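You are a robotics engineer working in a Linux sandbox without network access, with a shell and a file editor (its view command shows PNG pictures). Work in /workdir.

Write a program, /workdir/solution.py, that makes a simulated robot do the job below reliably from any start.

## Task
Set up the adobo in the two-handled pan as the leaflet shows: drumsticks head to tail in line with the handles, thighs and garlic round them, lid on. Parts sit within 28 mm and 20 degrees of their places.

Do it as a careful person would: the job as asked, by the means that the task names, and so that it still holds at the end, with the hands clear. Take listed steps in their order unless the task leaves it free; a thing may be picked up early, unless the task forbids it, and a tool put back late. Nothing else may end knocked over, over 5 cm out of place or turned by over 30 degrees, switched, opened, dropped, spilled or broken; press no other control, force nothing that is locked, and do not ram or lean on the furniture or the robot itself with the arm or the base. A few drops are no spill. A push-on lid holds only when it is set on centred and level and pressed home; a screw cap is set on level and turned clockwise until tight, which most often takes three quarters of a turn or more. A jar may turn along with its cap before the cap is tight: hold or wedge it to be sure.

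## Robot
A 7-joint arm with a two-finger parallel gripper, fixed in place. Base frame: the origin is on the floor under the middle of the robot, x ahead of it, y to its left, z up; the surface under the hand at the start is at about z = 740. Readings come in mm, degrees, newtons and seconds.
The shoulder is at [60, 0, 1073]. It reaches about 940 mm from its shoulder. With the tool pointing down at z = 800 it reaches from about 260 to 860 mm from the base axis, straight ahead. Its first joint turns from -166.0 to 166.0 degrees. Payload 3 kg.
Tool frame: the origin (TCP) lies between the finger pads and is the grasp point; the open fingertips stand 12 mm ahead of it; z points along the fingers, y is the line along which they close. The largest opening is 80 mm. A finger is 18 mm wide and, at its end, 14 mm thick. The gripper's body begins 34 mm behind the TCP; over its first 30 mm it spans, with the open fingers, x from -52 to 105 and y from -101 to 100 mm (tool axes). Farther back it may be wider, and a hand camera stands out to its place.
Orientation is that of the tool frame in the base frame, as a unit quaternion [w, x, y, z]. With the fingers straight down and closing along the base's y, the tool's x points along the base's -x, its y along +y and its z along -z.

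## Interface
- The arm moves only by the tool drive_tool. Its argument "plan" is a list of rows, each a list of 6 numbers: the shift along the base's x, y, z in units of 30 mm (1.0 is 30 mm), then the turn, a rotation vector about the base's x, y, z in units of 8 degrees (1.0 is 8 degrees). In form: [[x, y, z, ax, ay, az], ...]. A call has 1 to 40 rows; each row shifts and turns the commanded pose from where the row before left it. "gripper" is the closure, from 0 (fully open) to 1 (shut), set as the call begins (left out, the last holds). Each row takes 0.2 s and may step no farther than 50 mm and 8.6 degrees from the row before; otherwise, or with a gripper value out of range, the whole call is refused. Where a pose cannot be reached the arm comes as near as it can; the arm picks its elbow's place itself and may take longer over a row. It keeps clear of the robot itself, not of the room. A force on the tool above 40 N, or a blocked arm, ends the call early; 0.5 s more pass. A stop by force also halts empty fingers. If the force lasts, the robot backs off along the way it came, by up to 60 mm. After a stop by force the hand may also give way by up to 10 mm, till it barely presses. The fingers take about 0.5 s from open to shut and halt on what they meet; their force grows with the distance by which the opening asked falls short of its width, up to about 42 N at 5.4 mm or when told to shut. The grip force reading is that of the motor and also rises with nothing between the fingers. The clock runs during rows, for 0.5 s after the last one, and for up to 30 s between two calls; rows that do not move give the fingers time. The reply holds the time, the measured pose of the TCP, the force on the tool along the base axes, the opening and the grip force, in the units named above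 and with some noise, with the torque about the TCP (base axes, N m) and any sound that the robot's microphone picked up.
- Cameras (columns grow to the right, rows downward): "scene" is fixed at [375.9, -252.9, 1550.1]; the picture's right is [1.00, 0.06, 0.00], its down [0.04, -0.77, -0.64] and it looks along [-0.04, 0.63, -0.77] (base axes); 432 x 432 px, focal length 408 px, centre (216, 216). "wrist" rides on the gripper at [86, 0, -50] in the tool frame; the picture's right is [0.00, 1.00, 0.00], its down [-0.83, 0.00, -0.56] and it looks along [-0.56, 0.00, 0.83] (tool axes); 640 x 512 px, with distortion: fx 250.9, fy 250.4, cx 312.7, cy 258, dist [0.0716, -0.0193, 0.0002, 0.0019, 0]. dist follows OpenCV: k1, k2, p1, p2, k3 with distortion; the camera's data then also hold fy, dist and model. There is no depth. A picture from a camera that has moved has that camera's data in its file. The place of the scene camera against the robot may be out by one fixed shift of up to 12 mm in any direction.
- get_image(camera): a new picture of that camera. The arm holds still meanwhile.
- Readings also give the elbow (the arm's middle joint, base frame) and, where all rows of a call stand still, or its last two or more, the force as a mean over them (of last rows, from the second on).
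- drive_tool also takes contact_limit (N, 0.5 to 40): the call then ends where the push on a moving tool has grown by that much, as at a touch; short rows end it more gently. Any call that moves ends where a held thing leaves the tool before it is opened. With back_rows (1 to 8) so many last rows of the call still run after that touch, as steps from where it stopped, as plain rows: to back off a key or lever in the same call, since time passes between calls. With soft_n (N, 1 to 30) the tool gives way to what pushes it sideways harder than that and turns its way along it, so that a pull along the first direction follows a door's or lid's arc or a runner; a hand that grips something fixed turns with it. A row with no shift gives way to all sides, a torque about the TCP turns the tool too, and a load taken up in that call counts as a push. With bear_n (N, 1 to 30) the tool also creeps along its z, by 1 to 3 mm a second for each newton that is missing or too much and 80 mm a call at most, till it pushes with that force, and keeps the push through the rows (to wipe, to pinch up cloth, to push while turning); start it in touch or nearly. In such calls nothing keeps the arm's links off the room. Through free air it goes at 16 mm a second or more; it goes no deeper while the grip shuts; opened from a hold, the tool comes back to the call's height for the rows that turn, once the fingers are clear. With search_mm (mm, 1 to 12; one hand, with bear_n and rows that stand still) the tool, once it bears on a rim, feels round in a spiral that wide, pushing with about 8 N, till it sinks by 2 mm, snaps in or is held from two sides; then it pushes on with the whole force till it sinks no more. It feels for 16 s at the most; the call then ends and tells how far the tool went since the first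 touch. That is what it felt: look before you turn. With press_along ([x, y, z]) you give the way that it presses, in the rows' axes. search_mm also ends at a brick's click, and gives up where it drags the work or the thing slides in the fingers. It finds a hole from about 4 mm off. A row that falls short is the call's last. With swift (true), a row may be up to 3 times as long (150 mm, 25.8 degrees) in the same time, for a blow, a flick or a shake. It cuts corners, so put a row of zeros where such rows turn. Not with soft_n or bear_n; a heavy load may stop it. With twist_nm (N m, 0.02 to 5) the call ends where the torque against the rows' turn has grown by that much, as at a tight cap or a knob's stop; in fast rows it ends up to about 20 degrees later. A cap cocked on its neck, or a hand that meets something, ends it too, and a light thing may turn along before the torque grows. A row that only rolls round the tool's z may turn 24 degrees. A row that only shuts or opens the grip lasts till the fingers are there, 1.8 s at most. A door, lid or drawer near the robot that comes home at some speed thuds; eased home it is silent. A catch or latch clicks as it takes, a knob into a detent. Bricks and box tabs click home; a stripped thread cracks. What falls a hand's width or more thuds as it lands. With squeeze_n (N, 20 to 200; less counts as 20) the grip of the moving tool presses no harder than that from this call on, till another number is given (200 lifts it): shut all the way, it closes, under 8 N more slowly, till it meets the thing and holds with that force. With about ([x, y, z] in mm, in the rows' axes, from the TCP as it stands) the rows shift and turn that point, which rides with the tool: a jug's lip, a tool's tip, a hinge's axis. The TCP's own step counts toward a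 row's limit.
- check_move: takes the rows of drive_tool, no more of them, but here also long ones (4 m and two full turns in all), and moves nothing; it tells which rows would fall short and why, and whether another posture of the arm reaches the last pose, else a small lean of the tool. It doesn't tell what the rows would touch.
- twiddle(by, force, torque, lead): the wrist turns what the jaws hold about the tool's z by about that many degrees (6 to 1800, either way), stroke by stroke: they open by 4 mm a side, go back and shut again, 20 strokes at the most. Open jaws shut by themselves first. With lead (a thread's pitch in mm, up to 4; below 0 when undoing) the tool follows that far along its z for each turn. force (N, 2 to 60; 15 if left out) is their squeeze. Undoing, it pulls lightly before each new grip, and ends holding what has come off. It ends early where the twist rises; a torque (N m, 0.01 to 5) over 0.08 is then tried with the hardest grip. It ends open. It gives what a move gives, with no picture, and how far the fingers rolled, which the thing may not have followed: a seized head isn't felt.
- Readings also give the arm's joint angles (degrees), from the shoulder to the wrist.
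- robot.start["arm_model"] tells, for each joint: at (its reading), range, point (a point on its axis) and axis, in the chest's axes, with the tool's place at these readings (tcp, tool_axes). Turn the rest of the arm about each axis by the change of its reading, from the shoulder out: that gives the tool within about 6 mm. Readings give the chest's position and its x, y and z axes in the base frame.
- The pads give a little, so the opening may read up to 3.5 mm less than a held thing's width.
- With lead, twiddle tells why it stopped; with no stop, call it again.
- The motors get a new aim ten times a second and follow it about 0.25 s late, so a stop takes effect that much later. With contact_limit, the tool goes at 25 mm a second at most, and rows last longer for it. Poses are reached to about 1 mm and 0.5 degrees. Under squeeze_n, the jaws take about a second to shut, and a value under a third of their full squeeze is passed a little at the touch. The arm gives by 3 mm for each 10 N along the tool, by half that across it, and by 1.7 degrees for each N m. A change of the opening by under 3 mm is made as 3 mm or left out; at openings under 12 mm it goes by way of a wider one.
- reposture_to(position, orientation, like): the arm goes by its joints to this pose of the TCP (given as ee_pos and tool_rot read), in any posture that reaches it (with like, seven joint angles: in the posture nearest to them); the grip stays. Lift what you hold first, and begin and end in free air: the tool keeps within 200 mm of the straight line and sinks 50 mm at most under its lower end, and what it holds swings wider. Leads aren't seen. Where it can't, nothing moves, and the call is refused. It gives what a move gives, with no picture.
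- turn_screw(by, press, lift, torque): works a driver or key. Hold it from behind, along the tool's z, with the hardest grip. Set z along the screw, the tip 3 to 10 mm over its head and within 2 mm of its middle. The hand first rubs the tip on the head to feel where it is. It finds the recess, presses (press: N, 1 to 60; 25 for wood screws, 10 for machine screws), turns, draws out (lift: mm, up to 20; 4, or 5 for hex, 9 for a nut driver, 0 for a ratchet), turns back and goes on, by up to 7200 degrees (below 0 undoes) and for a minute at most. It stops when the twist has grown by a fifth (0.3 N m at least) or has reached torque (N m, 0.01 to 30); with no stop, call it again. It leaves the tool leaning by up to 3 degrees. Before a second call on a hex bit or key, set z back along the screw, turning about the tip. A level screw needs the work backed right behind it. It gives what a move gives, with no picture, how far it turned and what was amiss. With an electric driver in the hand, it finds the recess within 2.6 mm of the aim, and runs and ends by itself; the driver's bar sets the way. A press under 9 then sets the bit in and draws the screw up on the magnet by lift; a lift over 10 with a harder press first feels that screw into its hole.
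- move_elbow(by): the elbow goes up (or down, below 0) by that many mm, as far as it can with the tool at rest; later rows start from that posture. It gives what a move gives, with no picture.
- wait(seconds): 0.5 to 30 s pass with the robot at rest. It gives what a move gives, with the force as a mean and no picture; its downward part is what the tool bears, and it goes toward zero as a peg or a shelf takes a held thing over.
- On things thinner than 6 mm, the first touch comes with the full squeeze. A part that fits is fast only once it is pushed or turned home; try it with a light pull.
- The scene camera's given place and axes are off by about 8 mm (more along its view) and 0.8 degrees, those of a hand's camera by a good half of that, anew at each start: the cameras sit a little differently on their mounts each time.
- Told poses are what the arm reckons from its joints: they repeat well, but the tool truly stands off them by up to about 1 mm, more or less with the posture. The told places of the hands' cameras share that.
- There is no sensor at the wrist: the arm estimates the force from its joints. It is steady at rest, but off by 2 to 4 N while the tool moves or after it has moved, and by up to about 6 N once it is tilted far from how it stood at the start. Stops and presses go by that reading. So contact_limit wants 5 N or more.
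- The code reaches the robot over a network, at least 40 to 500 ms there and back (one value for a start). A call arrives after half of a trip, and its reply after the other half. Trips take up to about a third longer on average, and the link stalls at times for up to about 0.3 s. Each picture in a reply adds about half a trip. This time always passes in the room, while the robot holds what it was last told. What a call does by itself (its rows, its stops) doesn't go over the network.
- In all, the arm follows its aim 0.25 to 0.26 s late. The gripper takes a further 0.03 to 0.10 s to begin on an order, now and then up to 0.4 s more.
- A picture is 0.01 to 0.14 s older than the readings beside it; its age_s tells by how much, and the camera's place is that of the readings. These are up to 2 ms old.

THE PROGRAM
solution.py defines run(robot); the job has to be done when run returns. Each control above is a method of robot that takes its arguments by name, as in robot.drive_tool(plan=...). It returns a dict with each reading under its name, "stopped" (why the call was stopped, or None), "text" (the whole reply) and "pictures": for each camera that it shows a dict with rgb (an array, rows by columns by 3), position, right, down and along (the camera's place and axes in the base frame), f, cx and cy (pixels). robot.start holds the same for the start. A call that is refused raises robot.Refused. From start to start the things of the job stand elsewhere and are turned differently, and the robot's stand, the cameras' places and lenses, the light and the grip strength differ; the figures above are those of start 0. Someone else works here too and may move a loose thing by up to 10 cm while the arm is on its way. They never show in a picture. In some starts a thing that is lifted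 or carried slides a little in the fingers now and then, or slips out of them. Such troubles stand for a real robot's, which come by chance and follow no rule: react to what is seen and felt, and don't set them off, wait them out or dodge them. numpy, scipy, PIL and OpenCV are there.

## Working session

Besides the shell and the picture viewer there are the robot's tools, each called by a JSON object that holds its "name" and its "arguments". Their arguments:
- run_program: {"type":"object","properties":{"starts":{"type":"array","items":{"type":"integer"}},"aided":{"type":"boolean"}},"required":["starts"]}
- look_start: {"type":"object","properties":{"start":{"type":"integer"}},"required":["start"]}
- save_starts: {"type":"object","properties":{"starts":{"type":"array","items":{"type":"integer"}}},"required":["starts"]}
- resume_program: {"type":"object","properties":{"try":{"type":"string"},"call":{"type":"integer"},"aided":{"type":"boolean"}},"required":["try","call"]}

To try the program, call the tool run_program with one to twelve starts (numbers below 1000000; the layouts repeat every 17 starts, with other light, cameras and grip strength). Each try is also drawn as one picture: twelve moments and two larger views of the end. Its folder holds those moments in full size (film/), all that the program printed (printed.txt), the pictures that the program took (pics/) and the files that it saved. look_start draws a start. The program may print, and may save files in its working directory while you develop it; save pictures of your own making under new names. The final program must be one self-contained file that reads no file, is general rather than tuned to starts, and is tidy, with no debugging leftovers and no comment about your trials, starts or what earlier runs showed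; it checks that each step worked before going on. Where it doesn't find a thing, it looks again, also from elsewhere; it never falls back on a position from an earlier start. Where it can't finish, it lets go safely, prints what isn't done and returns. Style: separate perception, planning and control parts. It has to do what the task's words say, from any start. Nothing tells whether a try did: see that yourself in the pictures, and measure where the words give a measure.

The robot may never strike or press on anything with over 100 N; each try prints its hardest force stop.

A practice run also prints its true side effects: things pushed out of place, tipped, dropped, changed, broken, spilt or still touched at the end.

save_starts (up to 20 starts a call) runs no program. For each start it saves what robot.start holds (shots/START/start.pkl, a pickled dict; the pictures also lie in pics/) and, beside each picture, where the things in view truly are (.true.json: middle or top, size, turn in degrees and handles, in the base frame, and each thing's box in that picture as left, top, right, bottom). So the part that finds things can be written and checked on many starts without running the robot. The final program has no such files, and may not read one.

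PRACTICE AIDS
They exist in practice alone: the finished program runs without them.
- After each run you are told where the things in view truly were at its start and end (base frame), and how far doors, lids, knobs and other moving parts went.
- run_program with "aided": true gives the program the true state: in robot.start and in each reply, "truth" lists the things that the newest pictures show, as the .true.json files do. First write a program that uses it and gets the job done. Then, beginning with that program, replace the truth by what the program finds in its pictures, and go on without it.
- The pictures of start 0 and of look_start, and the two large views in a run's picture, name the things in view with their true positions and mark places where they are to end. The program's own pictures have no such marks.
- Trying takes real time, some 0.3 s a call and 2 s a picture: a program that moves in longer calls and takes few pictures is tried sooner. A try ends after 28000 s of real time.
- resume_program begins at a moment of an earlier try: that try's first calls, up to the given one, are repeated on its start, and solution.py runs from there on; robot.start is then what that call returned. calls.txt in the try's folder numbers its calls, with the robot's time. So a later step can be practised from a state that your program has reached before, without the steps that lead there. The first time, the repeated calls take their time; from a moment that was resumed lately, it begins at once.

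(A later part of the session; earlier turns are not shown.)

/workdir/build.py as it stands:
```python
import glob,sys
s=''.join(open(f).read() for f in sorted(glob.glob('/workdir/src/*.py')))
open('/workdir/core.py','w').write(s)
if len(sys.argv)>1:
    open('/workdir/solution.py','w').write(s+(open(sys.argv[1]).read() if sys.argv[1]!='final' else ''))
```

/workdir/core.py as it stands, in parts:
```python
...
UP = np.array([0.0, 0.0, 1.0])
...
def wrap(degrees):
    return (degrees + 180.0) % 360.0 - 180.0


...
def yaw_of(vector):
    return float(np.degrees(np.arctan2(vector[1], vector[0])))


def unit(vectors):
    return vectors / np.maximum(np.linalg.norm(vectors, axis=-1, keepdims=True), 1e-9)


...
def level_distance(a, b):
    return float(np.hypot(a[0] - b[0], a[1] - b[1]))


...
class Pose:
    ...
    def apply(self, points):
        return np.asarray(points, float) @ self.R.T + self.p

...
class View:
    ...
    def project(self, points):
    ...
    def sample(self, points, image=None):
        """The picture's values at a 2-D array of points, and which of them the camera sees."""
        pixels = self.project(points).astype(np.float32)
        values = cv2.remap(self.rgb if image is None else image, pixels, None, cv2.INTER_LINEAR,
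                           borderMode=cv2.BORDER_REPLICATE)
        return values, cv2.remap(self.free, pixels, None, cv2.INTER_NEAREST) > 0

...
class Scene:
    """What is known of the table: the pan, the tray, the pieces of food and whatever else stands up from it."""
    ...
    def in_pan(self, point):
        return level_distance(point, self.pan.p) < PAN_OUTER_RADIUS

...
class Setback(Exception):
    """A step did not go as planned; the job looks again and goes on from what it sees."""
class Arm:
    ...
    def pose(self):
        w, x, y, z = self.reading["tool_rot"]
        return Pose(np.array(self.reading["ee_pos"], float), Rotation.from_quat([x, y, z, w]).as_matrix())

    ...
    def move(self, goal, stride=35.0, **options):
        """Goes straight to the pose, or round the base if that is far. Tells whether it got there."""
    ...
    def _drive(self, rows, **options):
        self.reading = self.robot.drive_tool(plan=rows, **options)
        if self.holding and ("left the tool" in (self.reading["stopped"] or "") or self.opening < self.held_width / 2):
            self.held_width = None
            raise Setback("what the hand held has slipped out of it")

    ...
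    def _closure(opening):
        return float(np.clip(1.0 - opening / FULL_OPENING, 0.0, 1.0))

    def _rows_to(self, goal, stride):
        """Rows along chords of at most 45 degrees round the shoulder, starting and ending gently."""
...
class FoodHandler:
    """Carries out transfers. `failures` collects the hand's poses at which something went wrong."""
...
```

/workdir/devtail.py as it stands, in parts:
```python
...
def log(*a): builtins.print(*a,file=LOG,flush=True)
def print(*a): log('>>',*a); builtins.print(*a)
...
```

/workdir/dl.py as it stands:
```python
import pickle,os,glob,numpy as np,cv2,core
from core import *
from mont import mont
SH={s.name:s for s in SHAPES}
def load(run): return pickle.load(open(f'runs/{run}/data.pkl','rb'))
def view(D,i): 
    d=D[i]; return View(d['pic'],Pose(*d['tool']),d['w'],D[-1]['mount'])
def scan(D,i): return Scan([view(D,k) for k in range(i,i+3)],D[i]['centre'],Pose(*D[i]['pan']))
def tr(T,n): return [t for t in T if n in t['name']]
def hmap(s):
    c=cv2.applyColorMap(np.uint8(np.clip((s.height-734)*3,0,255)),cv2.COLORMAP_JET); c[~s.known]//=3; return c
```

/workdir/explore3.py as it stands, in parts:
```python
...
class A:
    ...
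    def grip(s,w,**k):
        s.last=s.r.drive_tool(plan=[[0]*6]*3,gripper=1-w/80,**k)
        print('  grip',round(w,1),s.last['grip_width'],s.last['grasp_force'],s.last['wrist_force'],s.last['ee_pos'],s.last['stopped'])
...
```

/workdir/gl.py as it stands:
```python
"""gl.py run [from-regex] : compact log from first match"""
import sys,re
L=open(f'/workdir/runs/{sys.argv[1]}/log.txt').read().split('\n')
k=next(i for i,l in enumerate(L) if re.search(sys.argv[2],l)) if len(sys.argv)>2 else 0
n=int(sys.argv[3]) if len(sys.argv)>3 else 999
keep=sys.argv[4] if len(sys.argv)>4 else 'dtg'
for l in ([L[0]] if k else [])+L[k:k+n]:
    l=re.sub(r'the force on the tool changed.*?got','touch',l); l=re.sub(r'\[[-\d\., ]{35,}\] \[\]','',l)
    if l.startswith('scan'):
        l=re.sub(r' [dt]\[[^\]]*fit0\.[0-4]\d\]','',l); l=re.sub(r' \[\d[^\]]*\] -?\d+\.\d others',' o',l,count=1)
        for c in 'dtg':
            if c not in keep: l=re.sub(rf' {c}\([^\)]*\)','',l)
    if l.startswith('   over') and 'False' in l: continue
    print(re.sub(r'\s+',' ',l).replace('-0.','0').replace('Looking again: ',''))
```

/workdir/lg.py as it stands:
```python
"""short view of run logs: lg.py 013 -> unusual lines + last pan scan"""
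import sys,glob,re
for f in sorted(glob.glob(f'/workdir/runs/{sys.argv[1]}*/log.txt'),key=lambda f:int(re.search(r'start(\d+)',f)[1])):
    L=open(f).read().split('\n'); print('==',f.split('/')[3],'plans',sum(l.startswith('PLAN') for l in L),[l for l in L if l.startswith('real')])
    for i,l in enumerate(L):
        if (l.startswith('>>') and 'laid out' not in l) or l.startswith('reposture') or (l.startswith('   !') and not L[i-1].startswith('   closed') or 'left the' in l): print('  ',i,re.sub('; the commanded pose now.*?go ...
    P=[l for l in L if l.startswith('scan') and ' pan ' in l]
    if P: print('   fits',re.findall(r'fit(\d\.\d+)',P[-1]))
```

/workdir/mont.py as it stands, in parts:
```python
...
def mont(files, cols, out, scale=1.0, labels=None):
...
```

{"name": "run_program", "arguments": {"starts": [48,49,50,51,52,53,54,55,56,57,58,59]}}

```text
start 48: the program ran to its end; ended at 475 s after 205 calls; force stops 0; side effects: none; picture: runs/014_start48/film.png
truly, at the start (base frame, mm): two handled pan middle [404.0, 473.0, 775.0], turned -42.0 degrees; seasoned chicken drumstick middle [482.0, 189.0, 763.0], turned -46.0 degrees; seasoned chicken drumstick middle [535.0, 240.0, 763.0], turned -46.0 degrees; seasoned chicken drumstick middle [588.0, 292.0, 763.0], turned -46.0 degrees; seasoned chicken thigh middle [634.0, 350.0, 761.0], turned 44.0 degrees; whole garlic head middle [582.0, 101.0, 764.0], turned -142.0 degrees; seasoned chicken thigh middle [697.0, 286.0, 761.0], turned 44.0 degrees; whole garlic head middle [623.0, 155.0, 764.0], turned -158.0 degrees; knobbed pan lid middle [174.0, 739.0, 771.0], turned -135.0 degrees; white enamel tray middle [594.0, 248.0, 747.0], turned -46.0 degrees
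truly, at the end (base frame, mm): two handled pan middle [404.0, 473.0, 775.0], turned -42.0 degrees; seasoned chicken drumstick middle [402.0, 473.0, 763.0], turned -132.0 degrees; seasoned chicken drumstick middle [360.0, 512.0, 763.0], turned 48.0 degrees; seasoned chicken drumstick middle [450.0, 435.0, 763.0], turned 52.0 degrees; seasoned chicken thigh middle [460.0, 538.0, 761.0], turned -43.0 degrees; whole garlic head middle [328.0, 542.0, 764.0], turned -154.0 degrees; seasoned chicken thigh middle [347.0, 406.0, 761.0], turned 140.0 degrees; whole garlic head middle [484.0, 403.0, 764.0], turned 10.0 degrees; knobbed pan lid middle [404.0, 472.0, 835.0], turned -162.0 degrees
The adobo is laid out and the lid is on.

start 49: the program ran to its end; ended at 526 s after 206 calls; force stops 0; side effects: none; picture: runs/014_start49/film.png
truly, at the start (base frame, mm): two handled pan middle [300.0, 546.0, 775.0], turned -43.0 degrees; seasoned chicken drumstick middle [418.0, 240.0, 763.0], turned -42.0 degrees; seasoned chicken drumstick middle [468.0, 294.0, 763.0], turned -42.0 degrees; seasoned chicken drumstick middle [518.0, 349.0, 763.0], turned -42.0 degrees; seasoned chicken thigh middle [560.0, 409.0, 761.0], turned 48.0 degrees; whole garlic head middle [539.0, 213.0, 764.0], turned 46.0 degrees; seasoned chicken thigh middle [627.0, 348.0, 761.0], turned 48.0 degrees; whole garlic head middle [586.0, 259.0, 764.0], turned 24.0 degrees; knobbed pan lid middle [13.0, 809.0, 771.0], turned -8.0 degrees; white enamel tray middle [526.0, 305.0, 747.0], turned -42.0 degrees
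truly, at the end (base frame, mm): two handled pan middle [300.0, 546.0, 775.0], turned -43.0 degrees; seasoned chicken drumstick middle [299.0, 546.0, 763.0], turned -133.0 degrees; seasoned chicken drumstick middle [261.0, 582.0, 763.0], turned 48.0 degrees; seasoned chicken drumstick middle [345.0, 508.0, 763.0], turned 53.0 degrees; seasoned chicken thigh middle [360.0, 610.0, 761.0], turned -43.0 degrees; whole garlic head middle [227.0, 617.0, 764.0], turned 168.0 degrees; seasoned chicken thigh middle [244.0, 480.0, 761.0], turned 136.0 degrees; whole garlic head middle [377.0, 476.0, 764.0], turned 56.0 degrees; knobbed pan lid middle [300.0, 545.0, 835.0], turned -36.0 degrees
The adobo is laid out and the lid is on.

start 50: the program ran to its end; ended at 474 s after 206 calls; force stops 0; side effects: none; picture: runs/014_start50/film.png
truly, at the start (base frame, mm): two handled pan middle [381.0, 544.0, 775.0], turned -40.0 degrees; seasoned chicken drumstick middle [467.0, 243.0, 763.0], turned -45.0 degrees; seasoned chicken drumstick middle [519.0, 295.0, 763.0], turned -45.0 degrees; seasoned chicken drumstick middle [571.0, 348.0, 763.0], turned -45.0 degrees; seasoned chicken thigh middle [616.0, 406.0, 761.0], turned 45.0 degrees; whole garlic head middle [551.0, 175.0, 764.0], turned -45.0 degrees; seasoned chicken thigh middle [680.0, 342.0, 761.0], turned 45.0 degrees; whole garlic head middle [652.0, 240.0, 765.0], turned 17.0 degrees; knobbed pan lid middle [111.0, 792.0, 771.0], turned -126.0 degrees; white enamel tray middle [578.0, 303.0, 747.0], turned -45.0 degrees
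truly, at the end (base frame, mm): two handled pan middle [381.0, 544.0, 775.0], turned -40.0 degrees; seasoned chicken drumstick middle [379.0, 543.0, 763.0], turned -129.0 degrees; seasoned chicken drumstick middle [339.0, 579.0, 763.0], turned 51.0 degrees; seasoned chicken drumstick middle [427.0, 504.0, 763.0], turned 45.0 degrees; seasoned chicken thigh middle [439.0, 613.0, 761.0], turned -41.0 degrees; whole garlic head middle [301.0, 610.0, 764.0], turned 81.0 degrees; seasoned chicken thigh middle [323.0, 476.0, 761.0], turned 139.0 degrees; whole garlic head middle [461.0, 477.0, 764.0], turned 8.0 degrees; knobbed pan lid middle [381.0, 543.0, 835.0], turned -153.0 degrees
The adobo is laid out and the lid is on.

start 51: the program ran to its end; ended at 484 s after 206 calls; force stops 0; side effects: none; picture: runs/014_start51/film.png
truly, at the start (base frame, mm): two handled pan middle [344.0, 442.0, 775.0], turned -40.0 degrees; seasoned chicken drumstick middle [428.0, 141.0, 763.0], turned -46.0 degrees; seasoned chicken drumstick middle [481.0, 192.0, 763.0], turned -46.0 degrees; seasoned chicken drumstick middle [534.0, 244.0, 763.0], turned -46.0 degrees; seasoned chicken thigh middle [580.0, 301.0, 761.0], turned 44.0 degrees; whole garlic head middle [511.0, 71.0, 764.0], turned -46.0 degrees; seasoned chicken thigh middle [643.0, 237.0, 761.0], turned 44.0 degrees; whole garlic head middle [575.0, 134.0, 764.0], turned -46.0 degrees; knobbed pan lid middle [60.0, 709.0, 771.0], turned 29.0 degrees
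truly, at the end (base frame, mm): two handled pan middle [344.0, 442.0, 775.0], turned -40.0 degrees; seasoned chicken drumstick middle [344.0, 441.0, 763.0], turned -130.0 degrees; seasoned chicken drumstick middle [299.0, 481.0, 763.0], turned 51.0 degrees; seasoned chicken drumstick middle [393.0, 405.0, 763.0], turned 48.0 degrees; seasoned chicken thigh middle [400.0, 508.0, 761.0], turned -41.0 degrees; whole garlic head middle [266.0, 509.0, 764.0], turned 79.0 degrees; seasoned chicken thigh middle [290.0, 373.0, 761.0], turned 139.0 degrees; whole garlic head middle [425.0, 374.0, 764.0], turned 94.0 degrees; knobbed pan lid middle [344.0, 442.0, 835.0], turned -4.0 degrees
The adobo is laid out and the lid is on.

start 52: the program ran to its end; ended at 473 s after 206 calls; force stops 0; side effects: none; picture: runs/014_start52/film.png
truly, at the start (base frame, mm): two handled pan middle [395.0, 464.0, 775.0], turned -45.0 degrees; seasoned chicken drumstick middle [497.0, 186.0, 763.0], turned -51.0 degrees; seasoned chicken drumstick middle [555.0, 232.0, 763.0], turned -51.0 degrees; seasoned chicken drumstick middle [612.0, 279.0, 763.0], turned -51.0 degrees; seasoned chicken thigh middle [663.0, 331.0, 761.0], turned 39.0 degrees; whole garlic head middle [573.0, 109.0, 764.0], turned -51.0 degrees; seasoned chicken thigh middle [720.0, 261.0, 761.0], turned 39.0 degrees; whole garlic head middle [643.0, 165.0, 764.0], turned -51.0 degrees; knobbed pan lid middle [122.0, 731.0, 771.0], turned 133.0 degrees; adobo leaflet middle [632.0, 706.0, 873.0], turned -32.0 degrees
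truly, at the end (base frame, mm): two handled pan middle [395.0, 464.0, 775.0], turned -45.0 degrees; seasoned chicken drumstick middle [396.0, 464.0, 763.0], turned -135.0 degrees; seasoned chicken drumstick middle [355.0, 507.0, 763.0], turned 46.0 degrees; seasoned chicken drumstick middle [439.0, 426.0, 763.0], turned 48.0 degrees; seasoned chicken thigh middle [459.0, 529.0, 761.0], turned -45.0 degrees; whole garlic head middle [323.0, 538.0, 764.0], turned -36.0 degrees; seasoned chicken thigh middle [332.0, 401.0, 761.0], turned 134.0 degrees; whole garlic head middle [469.0, 391.0, 764.0], turned -81.0 degrees; knobbed pan lid middle [397.0, 464.0, 835.0], turned 102.0 degrees
The adobo is laid out and the lid is on.

start 53: the program ran to its end; ended at 476 s after 205 calls; force stops 0; side effects: none; picture: runs/014_start53/film.png
truly, at the start (base frame, mm): two handled pan middle [335.0, 478.0, 775.0], turned -46.0 degrees; seasoned chicken drumstick middle [424.0, 166.0, 763.0], turned -45.0 degrees; seasoned chicken drumstick middle [488.0, 239.0, 763.0], turned -40.0 degrees; seasoned chicken drumstick middle [535.0, 296.0, 763.0], turned -40.0 degrees; seasoned chicken thigh middle [574.0, 358.0, 761.0], turned 50.0 degrees; whole garlic head middle [531.0, 122.0, 764.0], turned -40.0 degrees; seasoned chicken thigh middle [644.0, 301.0, 761.0], turned 50.0 degrees; whole garlic head middle [588.0, 191.0, 764.0], turned -40.0 degrees; knobbed pan lid middle [40.0, 715.0, 771.0], turned -118.0 degrees
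truly, at the end (base frame, mm): two handled pan middle [335.0, 478.0, 775.0], turned -46.0 degrees; seasoned chicken drumstick middle [293.0, 521.0, 763.0], turned 44.0 degrees; seasoned chicken drumstick middle [335.0, 477.0, 763.0], turned -135.0 degrees; seasoned chicken drumstick middle [378.0, 436.0, 763.0], turned 43.0 degrees; seasoned chicken thigh middle [400.0, 540.0, 761.0], turned -46.0 degrees; whole garlic head middle [264.0, 553.0, 764.0], turned 79.0 degrees; seasoned chicken thigh middle [269.0, 415.0, 761.0], turned 136.0 degrees; whole garlic head middle [407.0, 402.0, 764.0], turned 94.0 degrees; knobbed pan lid middle [336.0, 478.0, 835.0], turned -150.0 degrees
The adobo is laid out and the lid is on.

start 54: the program ran to its end; ended at 495 s after 209 calls; force stops 0; side effects: none; picture: runs/014_start54/film.png
truly, at the start (base frame, mm): two handled pan middle [294.0, 413.0, 775.0], turned -45.0 degrees; seasoned chicken drumstick middle [384.0, 152.0, 763.0], turned -45.0 degrees; seasoned chicken drumstick middle [437.0, 204.0, 763.0], turned -45.0 degrees; seasoned chicken drumstick middle [489.0, 256.0, 763.0], turned -45.0 degrees; seasoned chicken thigh middle [534.0, 315.0, 761.0], turned 45.0 degrees; whole garlic head middle [457.0, 74.0, 764.0], turned -10.0 degrees; seasoned chicken thigh middle [598.0, 251.0, 761.0], turned 45.0 degrees; whole garlic head middle [534.0, 115.0, 765.0], turned 1.0 degrees; knobbed pan lid middle [5.0, 679.0, 771.0], turned -84.0 degrees; white enamel tray middle [495.0, 212.0, 747.0], turned -45.0 degrees
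truly, at the end (base frame, mm): two handled pan middle [294.0, 413.0, 775.0], turned -45.0 degrees; seasoned chicken drumstick middle [292.0, 415.0, 763.0], turned -134.0 degrees; seasoned chicken drumstick middle [252.0, 456.0, 763.0], turned 47.0 degrees; seasoned chicken drumstick middle [337.0, 375.0, 763.0], turned 45.0 degrees; seasoned chicken thigh middle [357.0, 476.0, 761.0], turned -46.0 degrees; whole garlic head middle [219.0, 487.0, 764.0], turned 111.0 degrees; seasoned chicken thigh middle [229.0, 350.0, 761.0], turned 133.0 degrees; whole garlic head middle [367.0, 341.0, 764.0], turned -14.0 degrees; knobbed pan lid middle [292.0, 413.0, 835.0], turned -118.0 degrees; adobo leaflet middle [539.0, 684.0, 873.0], turned -50.0 degrees
The adobo is laid out and the lid is on.

start 55: the program ran to its end; ended at 572 s after 228 calls; force stops 0; side effects: none; picture: runs/014_start55/film.png
truly, at the start (base frame, mm): two handled pan middle [275.0, 429.0, 775.0], turned -41.0 degrees; seasoned chicken drumstick middle [384.0, 152.0, 763.0], turned -45.0 degrees; seasoned chicken drumstick middle [437.0, 204.0, 763.0], turned -45.0 degrees; seasoned chicken drumstick middle [489.0, 256.0, 763.0], turned -45.0 degrees; seasoned chicken thigh middle [534.0, 315.0, 761.0], turned 45.0 degrees; whole garlic head middle [439.0, 60.0, 765.0], turned 71.0 degrees; seasoned chicken thigh middle [598.0, 251.0, 761.0], turned 45.0 degrees; whole garlic head middle [553.0, 133.0, 765.0], turned -40.0 degrees; knobbed pan lid middle [-2.0, 699.0, 771.0], turned -92.0 degrees; white enamel tray middle [495.0, 212.0, 747.0], turned -45.0 degrees
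truly, at the end (base frame, mm): two handled pan middle [275.0, 429.0, 775.0], turned -41.0 degrees; seasoned chicken drumstick middle [276.0, 431.0, 763.0], turned -132.0 degrees; seasoned chicken drumstick middle [231.0, 469.0, 763.0], turned 51.0 degrees; seasoned chicken drumstick middle [320.0, 393.0, 763.0], turned 53.0 degrees; seasoned chicken thigh middle [336.0, 497.0, 761.0], turned -41.0 degrees; whole garlic head middle [199.0, 496.0, 764.0], turned 149.0 degrees; seasoned chicken thigh middle [222.0, 364.0, 761.0], turned 139.0 degrees; whole garlic head middle [352.0, 362.0, 764.0], turned -51.0 degrees; knobbed pan lid middle [276.0, 429.0, 835.0], turned -125.0 degrees; adobo leaflet middle [458.0, 720.0, 873.0], turned -41.0 degrees
Looking again: what the hand held has slipped out of it.
The adobo is laid out and the lid is on.

start 56: the program ran to its end; ended at 467 s after 205 calls; force stops 0; side effects: none; picture: runs/014_start56/film.png
truly, at the start (base frame, mm): two handled pan middle [320.0, 527.0, 775.0], turned 139.0 degrees; seasoned chicken drumstick middle [431.0, 251.0, 763.0], turned -52.0 degrees; seasoned chicken drumstick middle [489.0, 297.0, 763.0], turned -52.0 degrees; seasoned chicken drumstick middle [547.0, 342.0, 763.0], turned -52.0 degrees; seasoned chicken thigh middle [599.0, 395.0, 761.0], turned 38.0 degrees; whole garlic head middle [506.0, 173.0, 764.0], turned -52.0 degrees; seasoned chicken thigh middle [654.0, 324.0, 761.0], turned 38.0 degrees; whole garlic head middle [576.0, 228.0, 764.0], turned -52.0 degrees; knobbed pan lid middle [28.0, 798.0, 771.0], turned -178.0 degrees
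truly, at the end (base frame, mm): two handled pan middle [320.0, 527.0, 775.0], turned 139.0 degrees; seasoned chicken drumstick middle [317.0, 528.0, 763.0], turned -132.0 degrees; seasoned chicken drumstick middle [277.0, 564.0, 763.0], turned 51.0 degrees; seasoned chicken drumstick middle [365.0, 493.0, 763.0], turned 53.0 degrees; seasoned chicken thigh middle [379.0, 594.0, 761.0], turned -43.0 degrees; whole garlic head middle [242.0, 598.0, 764.0], turned 71.0 degrees; seasoned chicken thigh middle [262.0, 461.0, 761.0], turned 138.0 degrees; whole garlic head middle [397.0, 458.0, 764.0], turned -30.0 degrees; knobbed pan lid middle [319.0, 528.0, 835.0], turned 154.0 degrees
The adobo is laid out and the lid is on.

start 57: the program ran to its end; ended at 510 s after 206 calls; force stops 0; side effects: none; picture: runs/014_start57/film.png
truly, at the start (base frame, mm): two handled pan middle [286.0, 431.0, 775.0], turned -42.0 degrees; seasoned chicken drumstick middle [395.0, 163.0, 763.0], turned -47.0 degrees; seasoned chicken drumstick middle [449.0, 213.0, 763.0], turned -47.0 degrees; seasoned chicken drumstick middle [504.0, 263.0, 763.0], turned -47.0 degrees; seasoned chicken thigh middle [551.0, 319.0, 761.0], turned 43.0 degrees; whole garlic head middle [478.0, 70.0, 764.0], turned -121.0 degrees; seasoned chicken thigh middle [612.0, 253.0, 761.0], turned 43.0 degrees; whole garlic head middle [542.0, 152.0, 764.0], turned -47.0 degrees; knobbed pan lid middle [4.0, 691.0, 771.0], turned -121.0 degrees; white enamel tray middle [508.0, 218.0, 747.0], turned -47.0 degrees
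truly, at the end (base frame, mm): two handled pan middle [286.0, 431.0, 775.0], turned -42.0 degrees; seasoned chicken drumstick middle [284.0, 430.0, 763.0], turned -132.0 degrees; seasoned chicken drumstick middle [246.0, 468.0, 763.0], turned 50.0 degrees; seasoned chicken drumstick middle [334.0, 396.0, 763.0], turned 51.0 degrees; seasoned chicken thigh middle [345.0, 497.0, 761.0], turned -42.0 degrees; whole garlic head middle [363.0, 362.0, 764.0], turned -88.0 degrees; seasoned chicken thigh middle [226.0, 365.0, 761.0], turned 138.0 degrees; whole garlic head middle [208.0, 500.0, 764.0], turned 76.0 degrees; knobbed pan lid middle [286.0, 430.0, 835.0], turned -153.0 degrees; adobo leaflet middle [487.0, 721.0, 873.0], turned -50.0 degrees
The adobo is laid out and the lid is on.

start 58: the program ran to its end; ended at 498 s after 206 calls; force stops 0; side effects: none; picture: runs/014_start58/film.png
truly, at the start (base frame, mm): two handled pan middle [389.0, 526.0, 775.0], turned -46.0 degrees; seasoned chicken drumstick middle [513.0, 247.0, 763.0], turned -40.0 degrees; seasoned chicken drumstick middle [561.0, 304.0, 763.0], turned -40.0 degrees; seasoned chicken drumstick middle [608.0, 361.0, 763.0], turned -40.0 degrees; seasoned chicken thigh middle [648.0, 422.0, 761.0], turned 50.0 degrees; whole garlic head middle [579.0, 167.0, 764.0], turned 160.0 degrees; seasoned chicken thigh middle [717.0, 365.0, 761.0], turned 50.0 degrees; whole garlic head middle [660.0, 255.0, 764.0], turned -40.0 degrees; knobbed pan lid middle [98.0, 808.0, 771.0], turned -136.0 degrees
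truly, at the end (base frame, mm): two handled pan middle [389.0, 526.0, 775.0], turned -46.0 degrees; seasoned chicken drumstick middle [390.0, 526.0, 763.0], turned -136.0 degrees; seasoned chicken drumstick middle [350.0, 565.0, 763.0], turned 46.0 degrees; seasoned chicken drumstick middle [432.0, 485.0, 763.0], turned 45.0 degrees; seasoned chicken thigh middle [454.0, 586.0, 761.0], turned -46.0 degrees; whole garlic head middle [317.0, 600.0, 764.0], turned -141.0 degrees; seasoned chicken thigh middle [330.0, 464.0, 761.0], turned 132.0 degrees; whole garlic head middle [460.0, 452.0, 764.0], turned -71.0 degrees; knobbed pan lid middle [388.0, 524.0, 835.0], turned -165.0 degrees
The adobo is laid out and the lid is on.

start 59: the program ran to its end; ended at 468 s after 212 calls; force stops 0; side effects: none; picture: runs/014_start59/film.png
truly, at the start (base frame, mm): two handled pan middle [360.0, 421.0, 775.0], turned -44.0 degrees; seasoned chicken drumstick middle [469.0, 149.0, 763.0], turned -44.0 degrees; seasoned chicken drumstick middle [521.0, 202.0, 763.0], turned -44.0 degrees; seasoned chicken drumstick middle [572.0, 255.0, 763.0], turned -44.0 degrees; seasoned chicken thigh middle [616.0, 314.0, 761.0], turned 46.0 degrees; whole garlic head middle [568.0, 84.0, 764.0], turned -82.0 degrees; seasoned chicken thigh middle [681.0, 252.0, 761.0], turned 46.0 degrees; whole garlic head middle [617.0, 147.0, 764.0], turned -44.0 degrees; knobbed pan lid middle [73.0, 664.0, 771.0], turned -164.0 degrees; white enamel tray middle [579.0, 211.0, 747.0], turned -44.0 degrees
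truly, at the end (base frame, mm): two handled pan middle [360.0, 421.0, 775.0], turned -44.0 degrees; seasoned chicken drumstick middle [357.0, 421.0, 763.0], turned -134.0 degrees; seasoned chicken drumstick middle [321.0, 460.0, 763.0], turned 48.0 degrees; seasoned chicken drumstick middle [405.0, 385.0, 763.0], turned 50.0 degrees; seasoned chicken thigh middle [423.0, 485.0, 761.0], turned -43.0 degrees; whole garlic head middle [284.0, 492.0, 764.0], turned 55.0 degrees; seasoned chicken thigh middle [299.0, 357.0, 761.0], turned 137.0 degrees; whole garlic head middle [433.0, 352.0, 764.0], turned 78.0 degrees; knobbed pan lid middle [360.0, 421.0, 835.0], turned 162.0 degrees
The adobo is laid out and the lid is on.
```

```bash
cd /workdir; cp solution.py sol_014.py; python3 lg.py 014; ls runs/014_start55 runs/014_start55/film; python3 gl.py 014_start55 | cut -c1-330 | grep -n -B6 -A12 slipped
```

```text
== 014_start48 plans 7 ['real 902']
   fits ['0.38', '0.31', '0.07', '0.23', '0.12', '0.15', '0.22']
== 014_start49 plans 7 ['real 953']
   fits ['0.34', '0.10', '0.04', '0.17', '0.12', '0.17', '0.15']
== 014_start50 plans 7 ['real 899']
   fits ['0.23', '0.38', '0.10', '0.16', '0.12', '0.15', '0.05']
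== 014_start51 plans 7 ['real 931']
   fits ['0.45', '0.37', '0.07', '0.18', '0.14', '0.20', '0.15']
== 014_start52 plans 7 ['real 869']
   fits ['0.33', '0.35', '0.05', '0.14', '0.13', '0.08', '0.03']
== 014_start53 plans 7 ['real 945']
   fits ['0.37', '0.08', '0.37', '0.09', '0.19', '0.17', '0.09']
== 014_start54 plans 7 ['real 945']
   15 reposture 89 [-22.1, -22.2, 75.0, 117.7, 15.2, 94.9, -16.3] [58.6, -21.0, 1.8, 137.9, 0.7, 63.4, -0.5] None
   fits ['0.33', '0.31', '0.08', '0.12', '0.21', '0.09', '0.14']
== 014_start55 plans 8 ['real 979']
   14    ! 75 stopped in row 5: the held thing left the tool; the commanded pose is now the measured one [460.7, 280.4, 852.7] [0.9, 1.5, 0.5] 25.6 [38.6, 13.0, -3.4, 139.5, 1.5, 27.7, -112.9] []
   15 >> Looking again: what the hand held has slipped out of it.
   fits ['0.26', '0.37', '0.18', '0.04', '0.10', '0.27', '0.02']
== 014_start56 plans 7 ['real 853']
   fits ['0.29', '0.24', '0.13', '0.15', '0.20', '0.13', '0.10']
== 014_start57 plans 7 ['real 1021']
   fits ['0.12', '0.36', '0.20', '0.10', '0.16', '0.11', '0.09']
== 014_start58 plans 7 ['real 933']
   fits ['0.20', '0.36', '0.04', '0.09', '0.13', '0.23', '0.17']
== 014_start59 plans 7 ['real 837']
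   fits ['0.09', '0.32', '0.21', '0.14', '0.03', '0.08', '0.12']
runs/014_start55:
calls.txt
data.pkl
film
film.png
log.txt
pics
printed.txt
solution.py

runs/014_start55/film:
00_0s.png
01_29s.png
02_71s.png
03_92s.png
04_131s.png
05_158s.png
06_218s.png
07_264s.png
08_338s.png
09_401s.png
10_509s.png
11_572s.png
8- closed 49 43.6 17.7 [08, 1.1, 08]
9-scan 16 call 66 pan o 0 31s
10-PLAN d(489,257,763 y-46 t0 m0.85) -> (50, 0) cost 7.3 grip 5.0 at [-37. -4. 1.] z 764 skew 13 lean [0 0.] open 59 w 46 | place [ 56. 0. 782.] tilt 0 z 783 lean [0 0.] yaw 112>178 6s
11- hover 19 True
12- closed 73 42.3 16.4 [09, 0.6, 06]
13- ! 75 stopped in row 5: the held thing left the tool; the commanded pose is now the measured one [460.7, 280.4, 852.7] [0.9, 1.5, 0.5] 25.6 
14:>> what the hand held has slipped out of it.
15-scan 20 call 82 [461. 280.] o 0 27s d(429,231,763 y23 t0 m0.77) g(553,133,764 y0 t0 m0.71) g(439,60,764 y0 t0 m0.78) t(533,316,760 y45 t0 m0.83) t(597,252,760 y46 t0 m0.75)
16-scan 23 call 88 pan o 0 31s
17-PLAN d(429,231,763 y23 t0 m0.77) -> (50, 0) cost 4.0 grip 1.5 at [-13. -2. 0.] z 763 skew -8 lean [-10. 0.] open 60 w 44 | place [ 56. 0. 776.] tilt 11 z 775 lean [0 -5.] yaw -17>-13 19s
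18- hover 26 True
19- closed 95 43.9 17.5 [05, 1.1, 06]
20-scan 28 call 112 pan o 0 18s
21-PLAN t(533,316,760 y45 t0 m0.83) -> (0, 92) cost 5.7 grip 0.1 at [-8. -1. 0.] z 760 skew -7 lean [0 0.] open 69 w 53 | place [ 0 90. 804.] tilt 0 z 804 lean [0 0.] yaw 184>70 46s
22- hover 31 True
23- closed 119 48.8 16.7 [-1.3, 3.5, 05]
24-scan 33 call 136 pan o 0 20s
25-PLAN t(597,252,760 y46 t0 m0.75) -> (0, -92) cost 5.4 grip 0.1 at [-8. -1. 0.] z 760 skew -7 lean [0 0.] open 69 w 53 | place [ 0. -90. 804.] tilt 0 z 804 lean [0 0.] yaw 14>67 12s
26- hover 36 True
```

View /workdir/runs/014_start56/film.png

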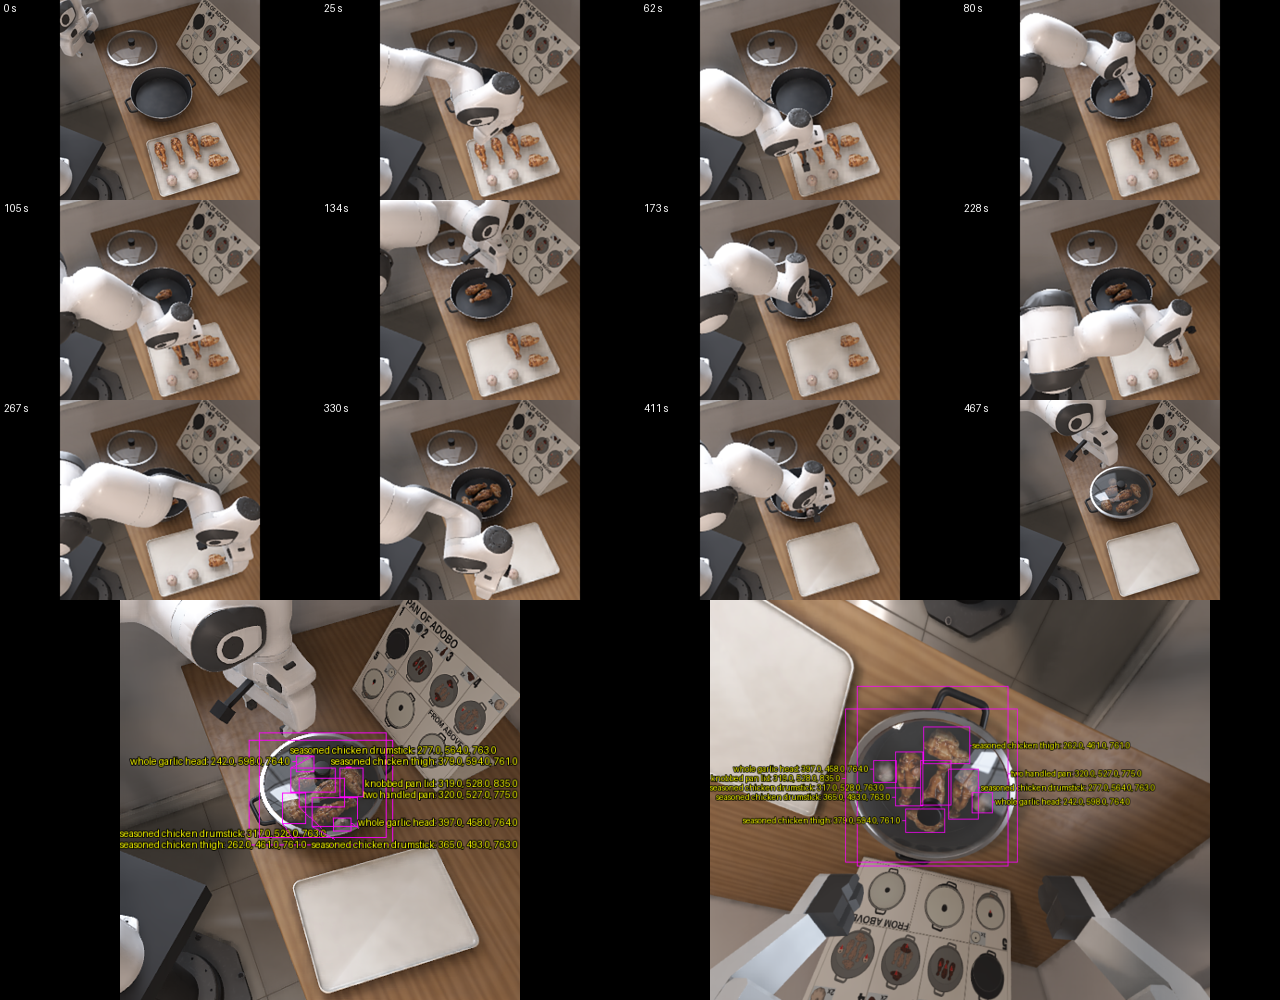

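```bash
cd /workdir; cat mont.py; cat > lf.py <<'EOF'
from dl import *
ims=[]
for s in (48,50,53,56,57,59):
    D=load(f'014_start{s}'); pan=Pose(*[d for d in D if d['tag']=='scan'][0]['pan'])
    c=pan.apply((0,350,873.))
    best=None
    for i in range(len(D)):
        v=view(D,i); u=v.project(c); d=np.linalg.norm(v.camera.p-c)
        if 120<u[0]<520 and 90<u[1]<400 and ((c-v.camera.p)@v.camera.R)[2]>0:
            sc=d
            if best is None or sc<best[0]: best=(sc,i)
    v=view(D,best[1]); x=pan.R[:,0]; up=unit(0.45*pan.R[:,1]+UP*0.9)
    a,b=np.meshgrid(np.arange(-260,260,0.8),np.arange(190,-190,-0.8))
    ims.append(np.ascontiguousarray(v.sample(c+a[...,None]*x+b[...,None]*up)[0][...,::-1])); print(s,best)
mont(ims,2,'tmp/m.png')
EOF
python3 lf.py
```

```text
import cv2, numpy as np, sys
def mont(files, cols, out, scale=1.0, labels=None):
    ims=[cv2.imread(f) if isinstance(f,str) else f for f in files]
    h=max(i.shape[0] for i in ims); w=max(i.shape[1] for i in ims)
    rows=(len(ims)+cols-1)//cols
    M=np.zeros((rows*h,cols*w,3),np.uint8)
    for k,i in enumerate(ims):
        i=i.copy()
        cv2.putText(i,str(labels[k] if labels else k),(5,20),0,0.7,(0,255,255),2)
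        M[k//cols*h:k//cols*h+i.shape[0],k%cols*w:k%cols*w+i.shape[1]]=i
    if scale!=1: M=cv2.resize(M,None,fx=scale,fy=scale,interpolation=cv2.INTER_AREA if scale<1 else cv2.INTER_CUBIC)
    cv2.imwrite(out,M)Traceback (most recent call last):
  File "/workdir/lf.py", line 12, in <module>
    v=view(D,best[1]); x=pan.R[:,0]; up=unit(0.45*pan.R[:,1]+UP*0.9)
             ~~~~^^^
TypeError: 'NoneType' object is not subscriptable
```

```bash
cd /workdir; cat > lf.py <<'EOF'
from dl import *
ims=[]
for s in (48,50,53,56,57,59):
    D=load(f'014_start{s}'); pan=Pose(*[d for d in D if d['tag']=='scan'][0]['pan'])
    c=pan.apply((0,350,873.)); x=pan.R[:,0]; up=unit(0.45*pan.R[:,1]+UP*0.9)
    a,b=np.meshgrid(np.arange(-260,260,0.8),np.arange(190,-190,-0.8)); P=c+a[...,None]*x+b[...,None]*up
    sc=[(view(D,i).sample(P[::8,::8])[1].mean(),i) for i in range(len(D))]
    v=view(D,max(sc)[1]); ims.append(np.ascontiguousarray(v.sample(P)[0][...,::-1])); print(s,max(sc))
mont(ims,2,'tmp/m.png')
EOF
python3 lf.py
```

```text
48 (np.float64(0.36890243902439024), 1)
50 (np.float64(0.32113821138211385), 1)
53 (np.float64(0.41585365853658535), 1)
56 (np.float64(0.34817073170731705), 0)
57 (np.float64(0.4711382113821138), 1)
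59 (np.float64(0.5290650406504065), 1)
```

```bash
cd /workdir; python3 - <<'EOF'
import cv2
from mont import mont
ims=[cv2.imread(f'runs/014_start{s}/film/00_0s.png') for s in (48,50,53,55,56,57)]
print(ims[0].shape)
h=ims[0].shape[0]
mont([cv2.resize(i[:h*5//9,h*4//9:],None,fx=2,fy=2,interpolation=cv2.INTER_CUBIC) for i in ims],3,'tmp/m.png')
EOF
ls shots 2>/dev/null | head -30
```

```text
(400, 640, 3)
0
1
10
11
12
13
14
15
16
2
3
4
5
6
7
8
9
```

```bash
cd /workdir; python3 - <<'EOF'
import cv2
from mont import mont
ims=[cv2.imread(f'runs/014_start{s}/film/00_0s.png') for s in (48,50,53,55,56,57)]
mont([cv2.resize(i[:220,320:520],None,fx=2.4,fy=2.4,interpolation=cv2.INTER_CUBIC) for i in ims],3,'tmp/m.png')
EOF
```

```text
(no output)
```

View /workdir/tmp/m.png

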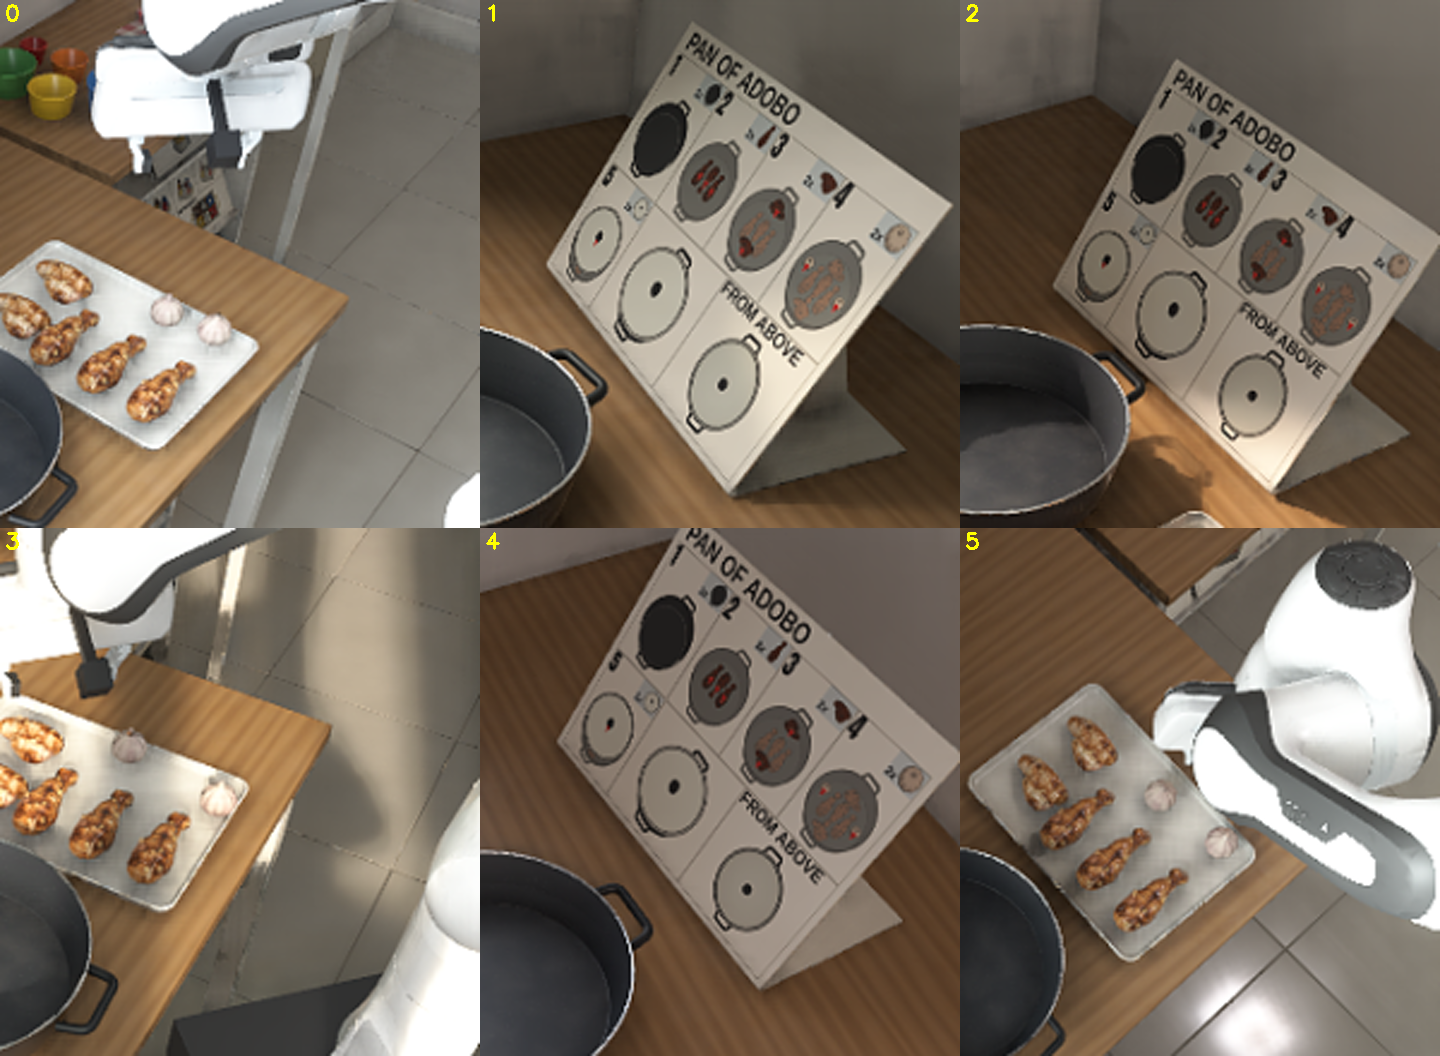

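```bash
cd /workdir; cat > droptail.py <<'EOF'

# ---- practice harness: lets go of pieces mid-carry to exercise the recovery ----
DROPS=dict(left=2,chance=0.4,lid=False)
_bring=FoodHandler._bring
def bring(s,t):
    arm=s.arm
    if not hasattr(arm,'rng'): arm.rng=np.random.default_rng(int(abs(arm.robot.start['pictures']['scene']['position'][0])*10))
    if DROPS['left'] and arm.rng.random()<DROPS['chance'] and not s.scene.in_pan(t.grip.pose.p) and s.scene.in_pan(t.release.p):
        DROPS['left']-=1
        arm.move(t.near,12.); arm.move(t.lifted,20.); rows=arm._rows_to(t.over,25.); k=int(arm.rng.integers(1,len(rows)))
        arm._drive(rows[:k]); w=arm.opening; arm.held_width=None
        arm._drive(rows[k:k+2],gripper=arm._closure(w+8)); log('DROP',t.piece.shape.name,k,len(rows),arm.pose.p.round(),'r',round(level_distance(arm.pose.p,s.scene.pan.p)))
        raise Setback('dropped for practice')
    _bring(s,t)
FoodHandler._bring=bring
_abs2=Scene.absorb
def absorb2(s,views,centre):
    _abs2(s,views,centre)
    T={(t['name'],tuple(t['centre'])):t for v in views for t in (v.truth or []) if 'chicken' in t['name'] or 'garlic' in t['name']}
    for t in T.values():
        c=np.array(t['centre'])
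        if s.in_pan(c)!=s.in_pan(centre) or level_distance(c,centre)>190: continue
        m=[p for p in s.pieces if p.shape.name[:5] in t['name'] and np.linalg.norm(p.pose.p-c)<12]
        if not m or abs(m[0].tilt-t['tilt'])>20 or (t['tilt']<20 and not m[0].shape.standing and abs(wrap(yaw_of(m[0].pose.R[:,0])-t['yaw']))>10): log('   TRUTH',t['name'][-9:],c.round(),'y',t['yaw'],'t',t['tilt'],'seen' if m else 'MISSED')
Scene.absorb=absorb2
EOF
cat devtail.py droptail.py > tmp/tail.py; python3 build.py tmp/tail.py; python3 -c "import solution"; python3 - <<'EOF'
import pickle
d=pickle.load(open('/workdir/shots/0/start.pkl','rb')); print(d.keys(), d['pictures'].keys(), d['pictures']['scene']['position'])
EOF
```

```text
dict_keys(['stopped', 'text', 't', 'ee_pos', 'tool_rot', 'wrist_force', 'wrist_torque', 'grip_width', 'grasp_force', 'joint angles', 'elbow', 'chest position', 'chest axes', 'pictures', 'arm_model']) dict_keys(['scene', 'wrist']) [ 375.9 -252.9 1550.1]
```

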